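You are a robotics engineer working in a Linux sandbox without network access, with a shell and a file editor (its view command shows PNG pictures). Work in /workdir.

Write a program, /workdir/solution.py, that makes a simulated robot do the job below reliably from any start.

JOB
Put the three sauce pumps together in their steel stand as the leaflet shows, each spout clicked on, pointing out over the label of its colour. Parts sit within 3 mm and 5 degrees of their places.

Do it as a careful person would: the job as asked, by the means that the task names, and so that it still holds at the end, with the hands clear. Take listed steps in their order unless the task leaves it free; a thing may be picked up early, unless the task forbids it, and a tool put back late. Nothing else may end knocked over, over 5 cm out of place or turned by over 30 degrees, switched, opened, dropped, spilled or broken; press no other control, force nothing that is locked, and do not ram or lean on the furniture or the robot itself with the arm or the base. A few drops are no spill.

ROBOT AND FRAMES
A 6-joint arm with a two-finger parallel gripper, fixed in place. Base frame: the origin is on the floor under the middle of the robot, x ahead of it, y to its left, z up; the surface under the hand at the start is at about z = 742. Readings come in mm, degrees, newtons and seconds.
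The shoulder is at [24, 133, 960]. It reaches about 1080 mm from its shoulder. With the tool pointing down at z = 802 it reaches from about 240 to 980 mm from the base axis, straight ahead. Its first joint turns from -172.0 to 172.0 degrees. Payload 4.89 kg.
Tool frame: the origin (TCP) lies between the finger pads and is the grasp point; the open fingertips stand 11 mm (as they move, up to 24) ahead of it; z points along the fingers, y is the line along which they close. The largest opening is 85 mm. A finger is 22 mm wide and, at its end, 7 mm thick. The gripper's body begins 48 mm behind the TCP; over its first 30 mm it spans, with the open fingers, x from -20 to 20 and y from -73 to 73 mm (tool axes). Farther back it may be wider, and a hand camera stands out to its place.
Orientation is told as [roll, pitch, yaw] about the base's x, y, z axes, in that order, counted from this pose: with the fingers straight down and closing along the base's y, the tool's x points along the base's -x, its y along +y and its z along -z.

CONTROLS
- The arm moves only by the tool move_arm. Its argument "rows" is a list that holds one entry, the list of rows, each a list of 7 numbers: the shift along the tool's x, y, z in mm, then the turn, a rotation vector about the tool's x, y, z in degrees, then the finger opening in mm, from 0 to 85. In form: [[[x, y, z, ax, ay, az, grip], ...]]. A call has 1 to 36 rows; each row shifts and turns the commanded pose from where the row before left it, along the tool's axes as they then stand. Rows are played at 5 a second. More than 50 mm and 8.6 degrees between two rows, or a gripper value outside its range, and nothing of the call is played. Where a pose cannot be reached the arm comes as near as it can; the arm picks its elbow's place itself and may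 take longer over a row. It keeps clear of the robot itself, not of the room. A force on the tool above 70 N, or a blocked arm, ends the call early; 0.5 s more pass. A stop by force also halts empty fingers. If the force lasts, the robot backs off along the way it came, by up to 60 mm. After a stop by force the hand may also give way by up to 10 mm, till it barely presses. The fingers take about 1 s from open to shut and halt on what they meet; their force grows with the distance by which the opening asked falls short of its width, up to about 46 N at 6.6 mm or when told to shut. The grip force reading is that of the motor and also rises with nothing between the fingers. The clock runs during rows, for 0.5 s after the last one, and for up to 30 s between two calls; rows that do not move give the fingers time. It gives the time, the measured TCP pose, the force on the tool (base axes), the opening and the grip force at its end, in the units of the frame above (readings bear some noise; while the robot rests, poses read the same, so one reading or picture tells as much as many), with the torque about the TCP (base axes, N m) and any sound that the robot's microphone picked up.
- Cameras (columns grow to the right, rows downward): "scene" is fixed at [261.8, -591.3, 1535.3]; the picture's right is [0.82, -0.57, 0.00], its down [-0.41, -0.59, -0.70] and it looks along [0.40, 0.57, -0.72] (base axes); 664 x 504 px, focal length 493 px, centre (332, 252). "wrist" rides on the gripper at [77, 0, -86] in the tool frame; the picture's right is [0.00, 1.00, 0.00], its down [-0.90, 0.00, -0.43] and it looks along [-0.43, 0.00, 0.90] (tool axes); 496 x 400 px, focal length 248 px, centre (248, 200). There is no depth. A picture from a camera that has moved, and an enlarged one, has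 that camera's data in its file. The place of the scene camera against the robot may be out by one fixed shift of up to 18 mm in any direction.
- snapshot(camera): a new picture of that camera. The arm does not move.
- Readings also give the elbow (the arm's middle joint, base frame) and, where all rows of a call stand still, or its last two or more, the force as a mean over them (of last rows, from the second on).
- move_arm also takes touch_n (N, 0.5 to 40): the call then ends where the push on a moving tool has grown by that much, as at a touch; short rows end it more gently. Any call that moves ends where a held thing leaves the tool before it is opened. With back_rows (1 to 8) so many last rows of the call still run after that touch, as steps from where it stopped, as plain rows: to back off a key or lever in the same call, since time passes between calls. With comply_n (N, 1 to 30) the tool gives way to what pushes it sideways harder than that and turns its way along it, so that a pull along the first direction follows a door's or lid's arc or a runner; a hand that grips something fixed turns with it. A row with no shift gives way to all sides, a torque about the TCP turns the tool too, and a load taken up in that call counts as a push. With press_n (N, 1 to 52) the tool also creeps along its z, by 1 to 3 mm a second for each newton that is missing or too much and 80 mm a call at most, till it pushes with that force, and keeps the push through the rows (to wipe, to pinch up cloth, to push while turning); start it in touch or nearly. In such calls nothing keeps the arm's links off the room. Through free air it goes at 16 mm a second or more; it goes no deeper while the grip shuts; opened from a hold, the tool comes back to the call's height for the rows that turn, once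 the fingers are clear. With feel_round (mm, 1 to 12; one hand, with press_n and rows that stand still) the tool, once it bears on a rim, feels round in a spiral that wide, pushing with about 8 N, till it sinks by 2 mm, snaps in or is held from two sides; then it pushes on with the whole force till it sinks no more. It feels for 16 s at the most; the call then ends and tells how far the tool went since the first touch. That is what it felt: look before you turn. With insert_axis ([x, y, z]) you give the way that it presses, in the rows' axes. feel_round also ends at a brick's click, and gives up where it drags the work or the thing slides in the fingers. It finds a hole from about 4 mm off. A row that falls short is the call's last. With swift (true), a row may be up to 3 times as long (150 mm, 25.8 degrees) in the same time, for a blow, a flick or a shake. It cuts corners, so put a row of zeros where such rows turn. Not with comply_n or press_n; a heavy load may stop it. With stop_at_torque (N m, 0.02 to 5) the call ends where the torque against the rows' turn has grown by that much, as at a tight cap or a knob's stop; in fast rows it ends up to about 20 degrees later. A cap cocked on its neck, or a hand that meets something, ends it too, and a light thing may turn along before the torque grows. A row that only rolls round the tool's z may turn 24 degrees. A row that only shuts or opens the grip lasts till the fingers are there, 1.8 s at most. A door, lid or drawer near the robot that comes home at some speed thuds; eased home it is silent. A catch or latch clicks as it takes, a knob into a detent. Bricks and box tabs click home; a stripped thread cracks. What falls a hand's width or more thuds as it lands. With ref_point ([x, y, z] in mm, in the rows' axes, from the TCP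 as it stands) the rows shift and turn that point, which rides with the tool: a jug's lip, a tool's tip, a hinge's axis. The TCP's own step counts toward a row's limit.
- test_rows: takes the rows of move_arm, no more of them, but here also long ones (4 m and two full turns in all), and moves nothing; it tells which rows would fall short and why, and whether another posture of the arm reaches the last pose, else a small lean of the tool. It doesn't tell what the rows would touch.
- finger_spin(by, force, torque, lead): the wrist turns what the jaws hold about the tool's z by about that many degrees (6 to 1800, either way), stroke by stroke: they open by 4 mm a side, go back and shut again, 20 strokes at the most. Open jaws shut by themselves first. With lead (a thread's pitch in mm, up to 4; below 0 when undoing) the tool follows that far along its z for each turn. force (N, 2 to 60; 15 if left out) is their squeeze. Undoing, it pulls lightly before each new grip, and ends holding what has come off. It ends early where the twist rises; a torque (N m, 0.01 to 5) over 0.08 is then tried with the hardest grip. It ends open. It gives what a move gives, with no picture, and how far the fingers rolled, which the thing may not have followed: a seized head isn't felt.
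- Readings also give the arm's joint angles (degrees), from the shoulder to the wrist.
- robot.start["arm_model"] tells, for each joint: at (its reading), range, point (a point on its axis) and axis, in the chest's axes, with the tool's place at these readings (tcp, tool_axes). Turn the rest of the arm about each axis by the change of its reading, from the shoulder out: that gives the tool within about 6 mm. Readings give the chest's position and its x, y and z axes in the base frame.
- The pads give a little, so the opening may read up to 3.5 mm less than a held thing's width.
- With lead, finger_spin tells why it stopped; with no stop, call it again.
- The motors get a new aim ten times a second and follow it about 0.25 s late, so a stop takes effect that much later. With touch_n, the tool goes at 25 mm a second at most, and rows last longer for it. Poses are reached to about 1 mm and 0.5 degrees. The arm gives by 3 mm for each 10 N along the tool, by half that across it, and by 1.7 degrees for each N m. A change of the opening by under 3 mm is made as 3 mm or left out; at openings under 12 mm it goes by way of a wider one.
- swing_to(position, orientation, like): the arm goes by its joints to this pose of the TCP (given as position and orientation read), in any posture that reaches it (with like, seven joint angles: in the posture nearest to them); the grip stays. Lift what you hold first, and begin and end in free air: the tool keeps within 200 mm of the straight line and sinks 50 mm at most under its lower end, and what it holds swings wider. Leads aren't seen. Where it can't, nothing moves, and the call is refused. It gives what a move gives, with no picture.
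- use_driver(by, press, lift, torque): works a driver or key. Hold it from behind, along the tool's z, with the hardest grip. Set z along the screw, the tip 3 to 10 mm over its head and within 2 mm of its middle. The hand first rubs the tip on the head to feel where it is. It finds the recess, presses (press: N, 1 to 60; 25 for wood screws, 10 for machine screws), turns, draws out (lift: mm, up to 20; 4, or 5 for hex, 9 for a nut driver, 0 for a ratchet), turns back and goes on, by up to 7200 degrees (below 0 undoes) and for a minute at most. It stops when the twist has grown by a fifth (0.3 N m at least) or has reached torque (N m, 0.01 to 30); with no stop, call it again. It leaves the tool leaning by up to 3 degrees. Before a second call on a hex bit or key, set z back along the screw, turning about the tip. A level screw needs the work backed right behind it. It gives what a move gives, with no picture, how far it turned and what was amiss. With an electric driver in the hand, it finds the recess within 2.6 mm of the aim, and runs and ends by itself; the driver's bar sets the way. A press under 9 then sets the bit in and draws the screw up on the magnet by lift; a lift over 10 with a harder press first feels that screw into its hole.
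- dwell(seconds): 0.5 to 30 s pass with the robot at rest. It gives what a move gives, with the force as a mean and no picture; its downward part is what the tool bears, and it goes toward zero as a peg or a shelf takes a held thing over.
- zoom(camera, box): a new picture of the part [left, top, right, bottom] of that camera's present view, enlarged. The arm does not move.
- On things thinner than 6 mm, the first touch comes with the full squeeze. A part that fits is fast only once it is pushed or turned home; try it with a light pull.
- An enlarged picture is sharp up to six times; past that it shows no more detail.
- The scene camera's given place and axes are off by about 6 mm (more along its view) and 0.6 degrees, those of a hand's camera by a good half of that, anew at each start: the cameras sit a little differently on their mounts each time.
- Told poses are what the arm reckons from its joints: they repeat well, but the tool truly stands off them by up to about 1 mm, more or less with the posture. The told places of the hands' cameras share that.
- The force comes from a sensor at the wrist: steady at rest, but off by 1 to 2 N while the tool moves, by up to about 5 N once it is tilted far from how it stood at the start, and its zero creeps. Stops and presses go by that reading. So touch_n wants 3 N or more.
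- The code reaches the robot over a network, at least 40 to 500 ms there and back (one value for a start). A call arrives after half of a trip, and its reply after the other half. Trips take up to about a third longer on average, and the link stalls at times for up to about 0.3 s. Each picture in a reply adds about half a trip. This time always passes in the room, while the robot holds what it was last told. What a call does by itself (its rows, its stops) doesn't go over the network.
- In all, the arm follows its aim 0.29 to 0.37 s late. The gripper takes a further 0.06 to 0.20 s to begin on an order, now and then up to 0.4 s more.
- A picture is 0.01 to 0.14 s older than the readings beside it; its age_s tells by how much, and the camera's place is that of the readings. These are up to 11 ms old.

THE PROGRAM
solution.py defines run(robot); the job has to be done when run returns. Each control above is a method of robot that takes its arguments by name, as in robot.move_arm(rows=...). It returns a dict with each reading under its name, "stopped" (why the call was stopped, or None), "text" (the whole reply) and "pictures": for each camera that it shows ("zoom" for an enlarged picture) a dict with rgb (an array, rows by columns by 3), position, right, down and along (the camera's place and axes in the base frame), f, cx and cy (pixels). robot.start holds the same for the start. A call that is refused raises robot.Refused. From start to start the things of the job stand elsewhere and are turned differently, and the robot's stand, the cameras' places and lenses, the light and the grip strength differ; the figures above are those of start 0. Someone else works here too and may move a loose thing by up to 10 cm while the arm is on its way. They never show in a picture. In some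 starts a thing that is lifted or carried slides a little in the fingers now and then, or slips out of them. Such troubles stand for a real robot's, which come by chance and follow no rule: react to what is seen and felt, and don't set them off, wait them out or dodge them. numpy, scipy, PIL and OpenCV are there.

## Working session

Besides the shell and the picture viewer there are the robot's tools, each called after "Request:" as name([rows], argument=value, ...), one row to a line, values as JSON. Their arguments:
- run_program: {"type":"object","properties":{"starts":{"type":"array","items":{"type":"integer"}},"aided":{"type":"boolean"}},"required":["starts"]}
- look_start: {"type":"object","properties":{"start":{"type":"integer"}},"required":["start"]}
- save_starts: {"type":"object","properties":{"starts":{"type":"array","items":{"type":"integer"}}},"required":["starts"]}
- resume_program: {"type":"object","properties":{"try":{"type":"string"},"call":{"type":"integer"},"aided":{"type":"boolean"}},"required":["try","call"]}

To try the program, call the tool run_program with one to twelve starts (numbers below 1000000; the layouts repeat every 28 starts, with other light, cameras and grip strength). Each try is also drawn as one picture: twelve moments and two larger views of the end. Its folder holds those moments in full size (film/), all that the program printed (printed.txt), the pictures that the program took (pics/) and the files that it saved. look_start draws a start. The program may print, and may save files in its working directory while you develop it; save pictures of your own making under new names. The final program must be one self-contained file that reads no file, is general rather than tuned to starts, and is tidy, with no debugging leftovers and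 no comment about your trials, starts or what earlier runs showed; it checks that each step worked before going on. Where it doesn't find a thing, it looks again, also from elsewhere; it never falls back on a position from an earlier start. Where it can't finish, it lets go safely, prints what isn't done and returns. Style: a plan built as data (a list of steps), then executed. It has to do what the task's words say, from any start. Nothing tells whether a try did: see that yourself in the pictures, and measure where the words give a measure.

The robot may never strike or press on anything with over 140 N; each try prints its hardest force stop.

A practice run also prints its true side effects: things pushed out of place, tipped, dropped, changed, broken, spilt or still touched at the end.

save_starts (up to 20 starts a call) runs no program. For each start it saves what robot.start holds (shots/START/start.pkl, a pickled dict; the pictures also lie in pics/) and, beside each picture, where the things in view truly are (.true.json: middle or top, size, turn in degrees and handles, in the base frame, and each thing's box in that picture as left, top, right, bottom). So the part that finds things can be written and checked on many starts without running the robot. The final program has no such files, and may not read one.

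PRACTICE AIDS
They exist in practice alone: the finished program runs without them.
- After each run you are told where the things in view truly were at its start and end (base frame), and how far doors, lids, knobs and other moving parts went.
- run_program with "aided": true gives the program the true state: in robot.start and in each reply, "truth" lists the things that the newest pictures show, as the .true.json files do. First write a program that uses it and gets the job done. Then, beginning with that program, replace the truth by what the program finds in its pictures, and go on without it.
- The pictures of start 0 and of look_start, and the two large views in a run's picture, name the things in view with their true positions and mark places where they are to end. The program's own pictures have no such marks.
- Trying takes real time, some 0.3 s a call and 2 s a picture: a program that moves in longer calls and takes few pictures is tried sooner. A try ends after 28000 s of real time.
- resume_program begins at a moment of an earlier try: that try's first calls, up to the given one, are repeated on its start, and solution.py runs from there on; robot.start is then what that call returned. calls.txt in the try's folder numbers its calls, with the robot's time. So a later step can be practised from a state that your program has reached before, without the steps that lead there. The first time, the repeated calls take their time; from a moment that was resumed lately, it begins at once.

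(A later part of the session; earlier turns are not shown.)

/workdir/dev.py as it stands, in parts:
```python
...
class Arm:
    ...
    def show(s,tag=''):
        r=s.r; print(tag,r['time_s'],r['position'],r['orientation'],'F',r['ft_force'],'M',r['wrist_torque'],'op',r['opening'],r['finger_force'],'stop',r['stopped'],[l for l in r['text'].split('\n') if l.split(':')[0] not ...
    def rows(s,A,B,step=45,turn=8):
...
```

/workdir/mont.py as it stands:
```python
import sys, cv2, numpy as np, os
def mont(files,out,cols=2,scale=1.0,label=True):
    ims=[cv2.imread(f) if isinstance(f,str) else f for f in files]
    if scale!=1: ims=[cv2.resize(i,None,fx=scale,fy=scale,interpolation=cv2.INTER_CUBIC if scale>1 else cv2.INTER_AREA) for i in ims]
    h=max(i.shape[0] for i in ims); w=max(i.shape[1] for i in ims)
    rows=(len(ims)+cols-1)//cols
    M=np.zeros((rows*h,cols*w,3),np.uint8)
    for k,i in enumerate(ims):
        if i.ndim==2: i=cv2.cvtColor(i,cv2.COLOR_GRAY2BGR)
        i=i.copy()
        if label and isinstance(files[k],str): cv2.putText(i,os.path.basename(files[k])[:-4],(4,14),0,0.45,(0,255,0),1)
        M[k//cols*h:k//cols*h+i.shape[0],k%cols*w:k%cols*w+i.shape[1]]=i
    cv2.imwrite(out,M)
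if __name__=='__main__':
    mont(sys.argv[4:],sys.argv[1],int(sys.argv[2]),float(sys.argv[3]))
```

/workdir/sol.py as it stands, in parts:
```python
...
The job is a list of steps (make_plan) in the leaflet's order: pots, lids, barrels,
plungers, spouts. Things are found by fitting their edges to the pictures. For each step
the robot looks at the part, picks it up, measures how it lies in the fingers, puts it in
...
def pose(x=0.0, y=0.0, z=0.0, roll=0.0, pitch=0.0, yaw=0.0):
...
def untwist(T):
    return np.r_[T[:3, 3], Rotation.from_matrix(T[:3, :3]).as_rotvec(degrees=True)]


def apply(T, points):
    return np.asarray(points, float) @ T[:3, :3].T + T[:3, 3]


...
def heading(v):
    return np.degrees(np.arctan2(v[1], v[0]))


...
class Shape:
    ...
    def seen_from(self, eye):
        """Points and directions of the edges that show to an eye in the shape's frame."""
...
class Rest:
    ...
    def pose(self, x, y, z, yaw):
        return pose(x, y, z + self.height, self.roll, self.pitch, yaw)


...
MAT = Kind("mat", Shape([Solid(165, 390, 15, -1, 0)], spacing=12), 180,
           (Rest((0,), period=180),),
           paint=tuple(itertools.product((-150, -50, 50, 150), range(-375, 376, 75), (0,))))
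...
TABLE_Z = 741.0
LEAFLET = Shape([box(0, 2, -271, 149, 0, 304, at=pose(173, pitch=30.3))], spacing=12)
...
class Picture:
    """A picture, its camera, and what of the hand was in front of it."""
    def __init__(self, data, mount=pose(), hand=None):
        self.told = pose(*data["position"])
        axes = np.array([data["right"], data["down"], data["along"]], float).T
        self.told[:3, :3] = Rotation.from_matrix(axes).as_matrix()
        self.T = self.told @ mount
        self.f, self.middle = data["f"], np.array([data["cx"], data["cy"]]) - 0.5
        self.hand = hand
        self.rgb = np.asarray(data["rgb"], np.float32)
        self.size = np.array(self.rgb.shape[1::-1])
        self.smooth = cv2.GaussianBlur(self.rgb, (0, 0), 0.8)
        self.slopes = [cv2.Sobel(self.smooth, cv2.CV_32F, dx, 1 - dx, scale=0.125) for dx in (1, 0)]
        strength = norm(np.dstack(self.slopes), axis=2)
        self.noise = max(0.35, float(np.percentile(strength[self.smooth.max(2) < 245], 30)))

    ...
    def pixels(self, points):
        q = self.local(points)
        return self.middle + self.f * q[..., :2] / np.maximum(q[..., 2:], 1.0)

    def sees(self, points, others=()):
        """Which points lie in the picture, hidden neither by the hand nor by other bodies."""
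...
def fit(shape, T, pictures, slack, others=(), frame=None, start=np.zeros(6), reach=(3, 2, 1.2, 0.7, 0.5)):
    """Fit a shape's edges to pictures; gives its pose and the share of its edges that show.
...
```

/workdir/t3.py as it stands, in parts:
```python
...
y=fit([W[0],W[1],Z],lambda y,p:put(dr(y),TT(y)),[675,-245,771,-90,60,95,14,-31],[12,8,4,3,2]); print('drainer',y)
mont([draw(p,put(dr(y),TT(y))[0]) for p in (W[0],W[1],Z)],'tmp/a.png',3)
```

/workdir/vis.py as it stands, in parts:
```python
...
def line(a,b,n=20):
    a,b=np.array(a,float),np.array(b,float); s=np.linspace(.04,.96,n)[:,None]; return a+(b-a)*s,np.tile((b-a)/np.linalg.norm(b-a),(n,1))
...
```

View /workdir/tmp/b.png

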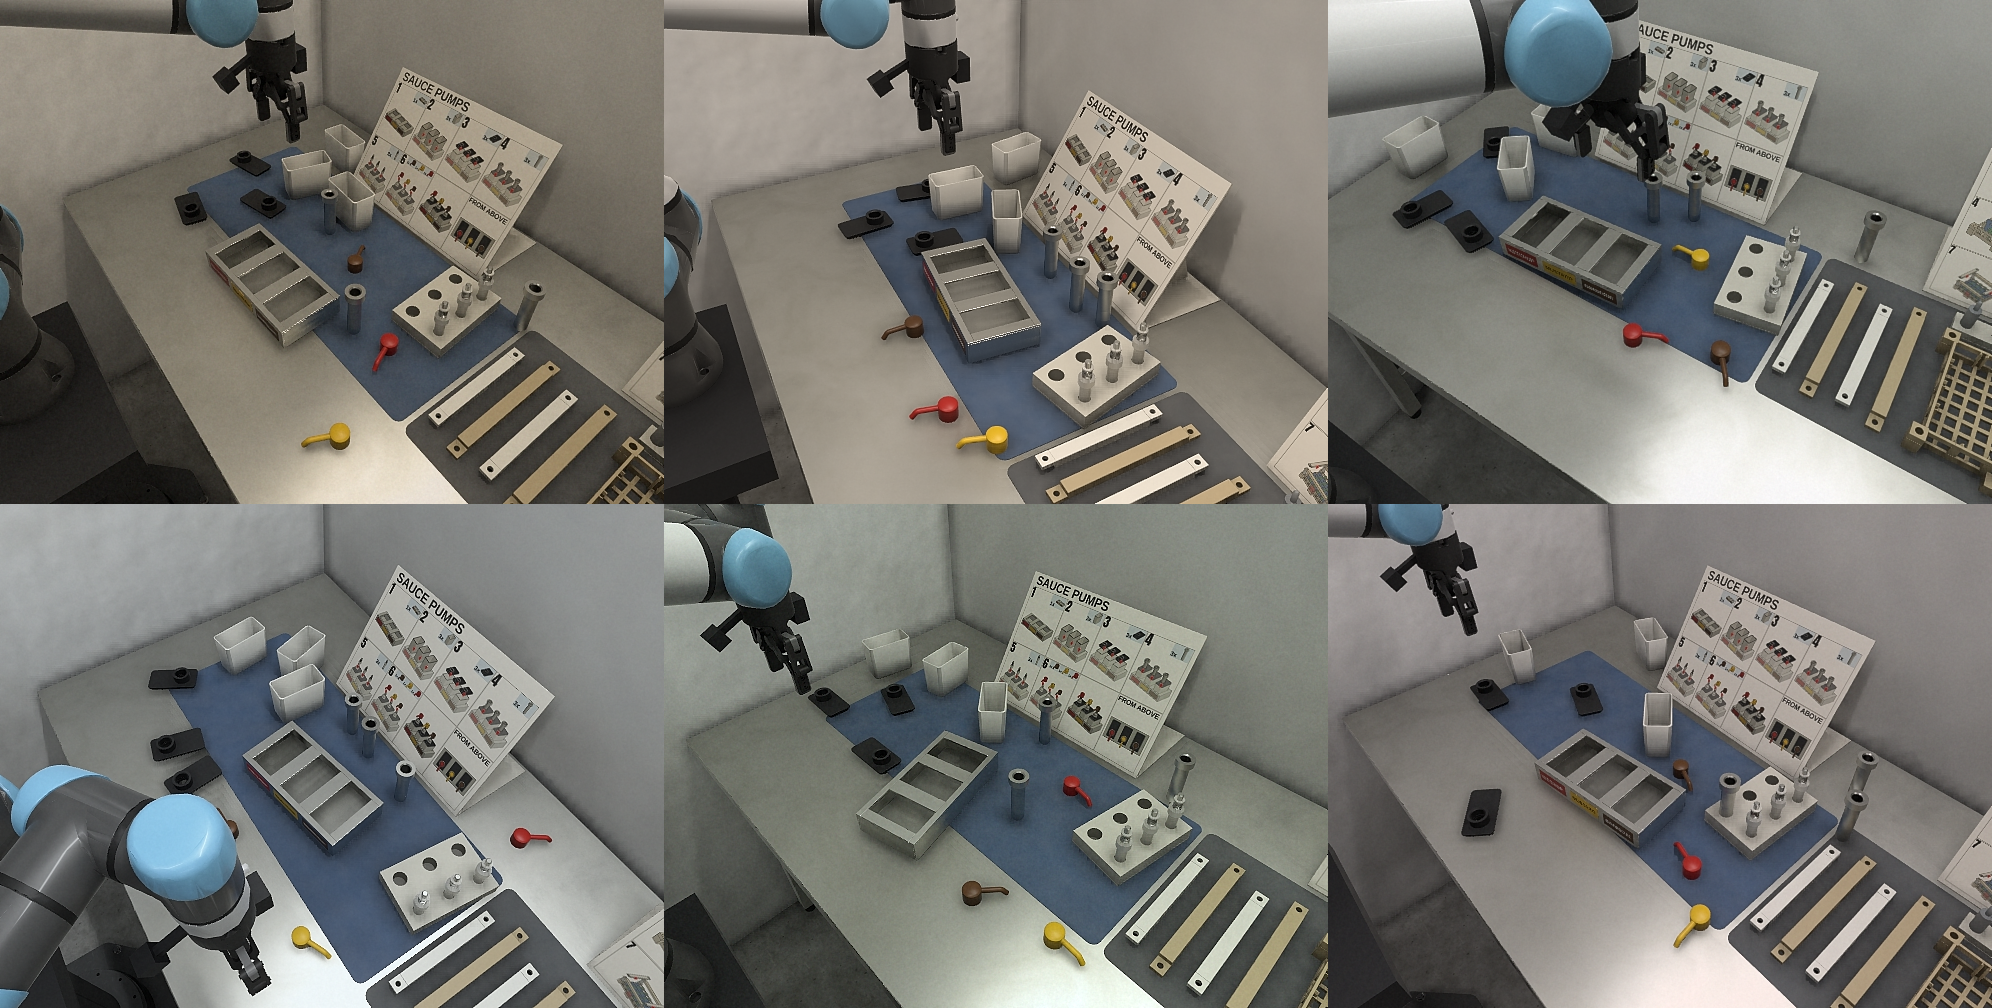

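```bash
cd /workdir; cat > t4.py <<'E'
from sol import *
import pickle, json, time
from mont import mont
np.set_printoptions(suppress=True,precision=2,linewidth=180)
def overlay(p,bodies,s=1):
    im=cv2.resize(np.ascontiguousarray(p.rgb[:,:,::-1]).astype(np.uint8),None,fx=s,fy=s,interpolation=cv2.INTER_CUBIC)
    for sh,T in bodies:
        P=apply(T,sh.seen_from(apply(inv(T),p.T[:3,3]))[0]); P=P[p.sees(P)]
        for u in (p.pixels(P)+.5)*s-.5: cv2.circle(im,(int(u[0]*16),int(u[1]*16)),10,(0,255,0),-1,cv2.LINE_AA,4)
    return im
def find_mat(picture, cell=8.0):
    blue = np.log((picture.smooth[..., 2] + 4) / (picture.smooth[..., 0] + 4))
    blue = ((blue > np.median(blue) + 0.25) & (picture.smooth[..., 2] < 1.25 * np.median(picture.smooth))).astype(np.float32)
    x, y = np.meshgrid(np.arange(-400, 1600, cell), np.arange(-1400, 1200, cell))
    uv = picture.pixels(np.dstack([x, y, np.full_like(x, TABLE_Z)])).astype(np.float32)
    blue = cv2.remap(blue, uv, None, cv2.INTER_LINEAR)
    near = np.dstack([*np.meshgrid(*[np.arange(-60, 61) * cell] * 2), np.full((121, 121), -0.5)]).reshape(-1, 3)
    found = []
    for yaw in np.arange(-90, 90, 2.0):
        gap = MAT.shape.gap(apply(pose(yaw=-yaw), near)).reshape(121, 121)
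        _, score, _, (u, v) = cv2.minMaxLoc(cv2.filter2D(blue, -1, np.float32((gap < 0) * 2.0 - (gap < 50))))
        found.append((score / (gap < 0).sum(), x[v, u], y[v, u], yaw))
    share, x, y, yaw = max(found)
    return pose(x, y, TABLE_Z, yaw=yaw), share
if __name__=='__main__':
  out=[];M={}
  for s in range(28):
    d=pickle.load(open(f'shots/{s}/start.pkl','rb')); p=Picture(d['pictures']['scene']); t=time.time()
    T0,sh=find_mat(p)
    T,f=fit(MAT.shape,T0,[p],[20,20,1,.1,.1,3],reach=(12,8,5,3,2))
    if T[:2,0]@T[:2,3]<0: T=T@pose(yaw=180)
    R=[fit(LEAFLET,T@pose(dx,dy),[p],[25,25,1,.1,.1,4],reach=(14,10,6,3,2)) for dx in (-25,0,25) for dy in range(-75,76,25)]
    L,g=max(R,key=lambda r:r[1])
    print(s,round(sh,2),round(f,2),T[:3,3],heading(T[:,0]).round(1),untwist(inv(T0)@T)[[0,1,5]],'leaf',untwist(inv(T)@L@pose(173,-61))[[0,1,5]],round(g,2),round(time.time()-t,1),d['chest position'],np.round(d['position']))
    M[s]=T
    x,y=np.meshgrid(np.arange(-520,520,4.),np.arange(800,-700,-4.)); uv=p.pixels(apply(T,np.dstack([x,y,0*x]))).astype(np.float32)
    im=cv2.remap(overlay(p,[(LEAFLET,L)]),uv,None,cv2.INTER_LINEAR)
    cv2.line(im,(int((367+520)/4),0),(int((367+520)/4),999),(0,0,255)); cv2.line(im,(0,int((800-548)/4)),(999,int((800-548)/4)),(0,0,255)); cv2.line(im,(int((520-423)/4),0),(int((520-423)/4),999),(0,0,255)); cv2.putText(im,str(s),(5,20),0,.7,(0,255,255),2)
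    out.append(im)
  pickle.dump(M,open('tmp/mats.pkl','wb'))
  mont(out,'tmp/a.png',7)
  Q={}
  for s in range(28):
    for t in json.load(open(f'shots/{s}/pics/000_scene.true.json'))['things']: Q.setdefault(t['name'].split()[-1],[]).append(apply(inv(M[s]),t['centre']))
  for k,v in Q.items(): print(k,np.min(v,0),np.max(v,0))
E
python3 t4.py; cat runs/007_start0/pics/*zoom*.json | head -c 600; python3 -c "
import glob,cv2
print({cv2.imread(f).shape for f in glob.glob('/workdir/runs/00*/pics/*zoom*.png')})"
```

```text
0 0.54 0.62 [632.36  51.06 741.49] -0.3 [ 0.36  3.06 -0.3 ] leaf [182.94 -57.7   -0.05] 0.73 0.6 [0.0, -0.0, 960.1] [ 453.  244. 1050.]
1 0.56 0.79 [ 670.09 -189.78  740.6 ] -0.3 [-1.91  2.22 -0.27] leaf [174.96 -20.3    0.58] 0.83 0.6 [-0.1, -0.1, 960.1] [ 526.   63. 1061.]
2 0.58 0.5 [724.79 103.75 741.87] -0.2 [-3.21 -0.25 -0.17] leaf [180.06 -38.02  -0.66] 0.86 0.6 [-0.2, 0.1, 960.1] [ 400.  233. 1024.]
3 0.57 0.42 [682.43  -2.5  741.3 ] -0.1 [ 2.43 -2.5  -0.08] leaf [178.4  -45.81   0.48] 0.77 0.6 [-0.1, 0.0, 960.0] [ 575.   25. 1063.]
4 0.54 0.3 [751.87 -32.25 741.2 ] 0.4 [-0.13 -0.25  0.42] leaf [143.82 -65.31  -2.4 ] 0.47 0.6 [-0.0, -0.1, 959.8] [ 523.  203. 1026.]
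5 0.51 0.55 [625.29  55.48 741.05] 0.1 [ 1.29 -0.52  0.06] leaf [196.59 -39.42   0.52] 0.74 0.7 [0.0, -0.2, 960.1] [ 394.  412. 1004.]
6 0.61 0.65 [739.01  89.54 739.68] -1.2 [ 3.01  1.54 -1.18] leaf [169.96 -48.98   0.12] 0.66 0.6 [0.0, 0.0, 959.8] [ 451.  228. 1033.]
7 0.51 0.24 [724.67  84.19 740.96] -0.3 [-3.33 -3.81 -0.33] leaf [194.04 -67.27   0.83] 0.69 0.6 [-0.1, 0.0, 959.9] [ 548. -120. 1099.]
8 0.59 0.69 [768.19  15.87 741.3 ] 0.7 [ 0.19 -0.13  0.72] leaf [174.91 -23.29   2.42] 0.77 0.7 [-0.1, 0.1, 960.0] [ 433.  343. 1035.]
9 0.52 0.56 [ 535.1  -469.23  741.55] -44.9 [-2.57  1.36 -0.92] leaf [178.82  -8.46   1.44] 0.7 0.6 [0.1, 0.0, 959.7] [ 629.   19. 1082.]
10 0.57 0.62 [731.44   4.08 741.27] -0.4 [ 3.44 -3.92 -0.36] leaf [181.56 -23.11   0.22] 0.72 0.6 [0.0, -0.1, 959.9] [ 423. -303. 1014.]
11 0.48 0.61 [634.58 -10.91 741.02] 0.8 [ 2.58 -2.91  0.79] leaf [163.51 -54.41  -0.11] 0.62 0.7 [0.0, -0.0, 960.1] [ 535. -225. 1049.]
12 0.51 0.53 [676.97 -56.46 741.2 ] 0.2 [-3.03 -0.46  0.18] leaf [183.25 -23.78   1.11] 0.64 0.8 [-0.1, 0.1, 960.1] [ 446.  254. 1036.]
13 0.43 0.46 [ 628.83 -139.69  741.02] 0.4 [-3.17  4.31  0.39] leaf [184.6   10.52  -1.11] 0.49 0.7 [0.1, -0.1, 959.9] [ 530. -171.  998.]
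14 0.49 0.49 [679.58  15.57 740.9 ] -0.6 [-0.42 -0.43 -0.6 ] leaf [189.11 -43.36   0.59] 0.59 0.8 [-0.2, 0.0, 960.0] [ 626.  -31. 1029.]
15 0.41 0.32 [667.19 -44.51 741.01] 0.4 [ 3.03 -4.62 -1.58] leaf [173.06 -71.85   0.28] 0.88 0.7 [-0.1, 0.1, 960.1] [ 429. -412. 1034.]
16 0.58 0.55 [734.94   2.88 741.29] -0.5 [-1.06  2.88 -0.48] leaf [178.14 -45.33   0.43] 0.8 0.6 [0.1, -0.1, 960.0] [ 559.   36. 1054.]
17 0.57 0.51 [607.32 103.71 740.73] 0.5 [-0.68 -0.29  0.47] leaf [177.81 -47.23   0.28] 0.87 0.6 [0.0, 0.0, 959.9] [515. 221. 995.]
18 0.47 0.62 [ 540.93 -469.73  741.28] -44.5 [ 1.77 -6.26 -0.46] leaf [173.16 -48.99   0.13] 0.72 0.6 [-0.1, -0.1, 960.1] [ 561.   -9. 1050.]
19 0.57 0.71 [723.31 -50.   741.92] 0.7 [-4.76 -1.83 -1.26] leaf [180.39   7.33  -1.08] 0.86 0.6 [-0.1, 0.1, 960.1] [ 370. -376. 1004.]
20 0.61 0.56 [778.23 -62.32 741.23] 0.1 [2.23 1.68 0.15] leaf [184.73 -20.19  -0.93] 0.82 0.6 [0.1, 0.1, 959.9] [ 414. -142. 1032.]
21 0.56 0.74 [716.3   -9.38 740.99] 0.4 [ 4.3  -1.38  0.44] leaf [172.16 -49.1    0.05] 0.8 0.6 [0.0, -0.1, 960.2] [ 331. -384. 1030.]
22 0.61 0.5 [724.2   59.74 741.53] 0.5 [-3.8   3.74  0.51] leaf [190.61 -12.19   0.37] 0.59 0.7 [0.1, 0.0, 959.9] [ 438.  231. 1017.]
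23 0.59 0.5 [618.05 -40.24 740.93] -0.2 [ 2.05 -0.24 -0.18] leaf [185.19 -76.4    1.36] 0.84 0.6 [0.1, 0.0, 959.9] [ 557.  -28. 1029.]
24 0.67 0.14 [1588.16  865.32  740.95] 90.7 [   6.68   -3.84 -179.27] leaf [199.3   16.34  -0.28] 0.1 0.5 [-0.0, 0.0, 960.1] [ 545. -135. 1013.]
25 0.49 0.44 [721.89   3.21 741.01] -0.2 [-6.11  3.21 -0.21] leaf [178.44 -48.66  -0.2 ] 0.71 0.7 [-0.1, -0.0, 960.0] [ 558.  -45. 1067.]
26 0.54 0.6 [674.05  50.4  741.45] 0.0 [2.05 2.4  0.01] leaf [186.09 -43.26  -0.24] 0.63 0.6 [-0.0, 0.0, 960.1] [ 534.  187. 1024.]
27 0.49 0.6 [617.5   59.02 741.72] 0.0 [1.5  3.02 0.01] leaf [177.93 -40.83   0.49] 0.84 0.7 [-0.2, 0.2, 959.9] [ 523.   11. 1093.]
stand [-953.54  -92.41   24.11] [-10.82 935.32  26.11]
pot [-967.34  -17.93   43.09] [286.04 816.68  46.6 ]
lid [-734.34  -14.32   11.15] [ 128.48 1156.26   15.46]
barrel [-1189.72  -484.11    13.95] [ 248.16 1070.41   59.07]
plunger [-1250.62  -400.88    55.94] [138.16 896.89  58.23]
spout [-1230.53  -410.33    12.16] [ 250.82 1174.85   15.31]
{"position": [477.4, 97.6, 975.8], "right": [-0.0728, 0.9974, 0.0026], "down": [0.8999, 0.0646, 0.4314], "along": [0.4301, 0.0338, -0.9022], "f": 492.5, "cx": 249.0, "cy": 173.1, "age_s": 0.047}{"position": [481.6, 12.0, 976.0], "right": [-0.0674, 0.9978, -0.0026], "down": [0.8994, 0.0619, 0.4328], "along": [0.432, 0.0269, -0.9015], "f": 492.5, "cx": 247.0, "cy": 173.1, "age_s": 0.029}{"position": [488.5, -72.8, 976.4], "right": [-0.0703, 0.9976, -0.0036], "down": [0.9007, 0.0649, 0.4296], "along": [0.4289, 0.0269, -0.903], "f": 492.5, "cx": 247.0, "cy": 173.1, "age_s": 0.023}{"position": [488{(504, 664, 3), (400, 496, 3)}
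```

View /workdir/tmp/a.png

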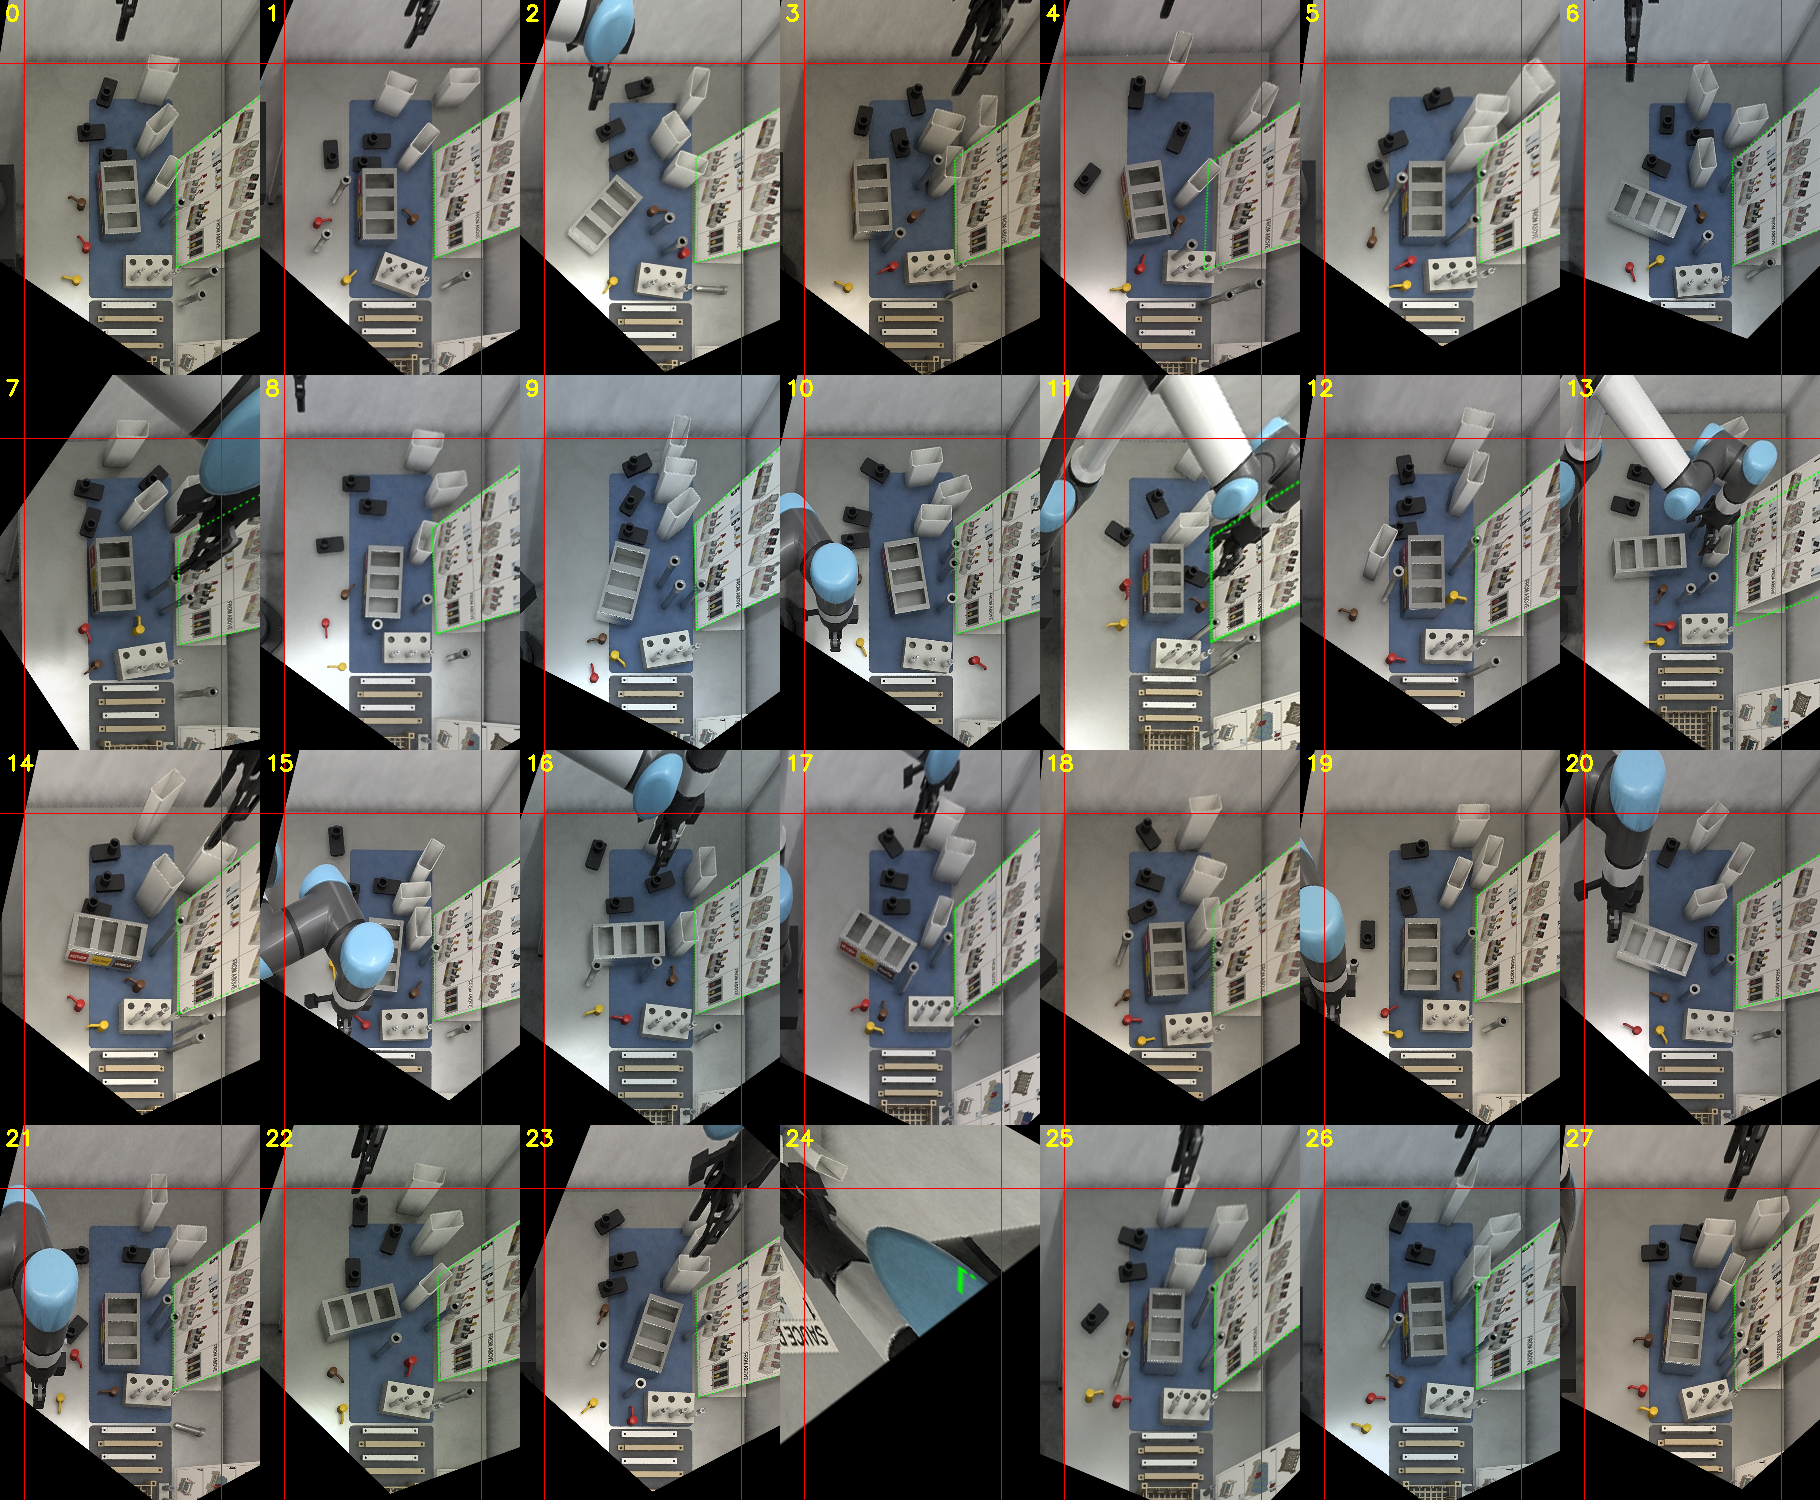

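```bash
cd /workdir; df -h . | tail -1; ls runs/009_start0 runs/009_start0/pics | head -30; head -5 runs/009_start0/calls.txt | cut -c1-200; grep -h -E "^(grip|carried)" runs/009_start0/printed.txt | cut -c1-200; cat mont.py; cat runs/009_start0/pics/$(ls runs/009_start0/pics | grep wrist.json | tail -1)
```

```text
/dev/vda        252G  1.6G   80G   2% /
runs/009_start0:
calls.txt
film
film.png
pics
printed.txt
solution.py

runs/009_start0/pics:
000_scene.json
000_scene.png
000_wrist.json
000_wrist.png
003_zoom.json
003_zoom.png
007_zoom.json
007_zoom.png
010_zoom.json
010_zoom.png
014_zoom.json
014_zoom.png
017_wrist.json
017_wrist.png
021_wrist.json
021_wrist.png
025_wrist.json
025_wrist.png
028_wrist.json
028_wrist.png
032_wrist.json
1 3.0 s move_arm
2 4.1 s dwell
3 4.2 s zoom
4 5.9 s move_arm
5 7.0 s dwell
grip 61.5 [689.1, 260.1, 833.1] [0.1, 0.0, 42.2] F [-0.4, -0.1, 0.4] M [-0.04, -0.07, -0.01] op 57.5 17.5 stop None ['mean force: [-0.3, 0.27, 0.45]']
carried 66.7 [558.4, 18.7, 1030.1] [-0.2, 0.1, 3.5] F [0.0, 0.6, -0.9] M [-0.08, -0.01, 0.0] op 57.5 17.4 stop None []
grip 86.2 [435.9, 303.9, 779.4] [0.2, -0.2, 4.7] F [0.2, 0.3, 0.5] M [-0.05, 0.02, 0.01] op 38.1 26.6 stop None ['mean force: [0.53, 0.32, 0.35]']
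carried 91.5 [533.3, 16.1, 1029.0] [-0.1, -0.3, 3.8] F [0.0, 0.7, -0.1] M [-0.13, 0.0, -0.01] op 38.1 26.0 stop None []
grip 108.6 [741.4, -48.0, 861.8] [0.1, 0.0, -0.2] F [0.6, -0.3, 0.4] M [0.01, 0.04, 0.0] op 35.1 26.2 stop None ['mean force: [0.57, -0.08, 0.36]']
carried 113.5 [534.2, 16.5, 1028.6] [-0.3, -0.4, 3.9] F [0.2, 0.4, -0.3] M [-0.06, 0.03, -0.04] op 35.1 27.5 stop None []
grip 135.8 [613.3, -276.7, 833.4] [-0.2, 0.0, -90.0] F [0.7, 0.0, 0.6] M [0.0, 0.06, 0.0] op 25.9 45.8 stop None ['mean force: [0.35, -0.18, 0.38]']
carried 141.9 [533.5, 16.3, 1028.6] [-0.2, -0.2, 4.1] F [0.0, 0.1, -0.1] M [-0.01, -0.04, -0.02] op 25.9 45.4 stop None []
grip 162.8 [421.3, 19.4, 769.2] [-0.2, 0.1, -31.2] F [-0.3, -0.4, 0.6] M [0.05, -0.06, 0.03] op 32.1 45.6 stop None ['mean force: [-0.11, -0.11, 0.58]']
carried 168.1 [534.6, 15.8, 1030.3] [0.1, -0.2, 3.5] F [0.0, -0.3, -0.1] M [0.03, -0.03, -0.01] op 32.1 45.6 stop None []
import sys, cv2, numpy as np, os
def mont(files,out,cols=2,scale=1.0,label=True):
    ims=[cv2.imread(f) if isinstance(f,str) else f for f in files]
    if scale!=1: ims=[cv2.resize(i,None,fx=scale,fy=scale,interpolation=cv2.INTER_CUBIC if scale>1 else cv2.INTER_AREA) for i in ims]
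    h=max(i.shape[0] for i in ims); w=max(i.shape[1] for i in ims)
    rows=(len(ims)+cols-1)//cols
    M=np.zeros((rows*h,cols*w,3),np.uint8)
    for k,i in enumerate(ims):
        if i.ndim==2: i=cv2.cvtColor(i,cv2.COLOR_GRAY2BGR)
        i=i.copy()
        if label and isinstance(files[k],str): cv2.putText(i,os.path.basename(files[k])[:-4],(4,14),0,0.45,(0,255,0),1)
        M[k//cols*h:k//cols*h+i.shape[0],k%cols*w:k%cols*w+i.shape[1]]=i
    cv2.imwrite(out,M)
if __name__=='__main__':
    mont(sys.argv[4:],sys.argv[1],int(sys.argv[2]),float(sys.argv[3]))
{"position": [407.8, 250.3, 1206.9], "right": [0.0051, 1.0, -0.0011], "down": [0.9956, -0.005, 0.0935], "along": [0.0935, -0.0015, -0.9956], "f": 247.5, "cx": 248.0, "cy": 200.0, "age_s": 0.027}
```

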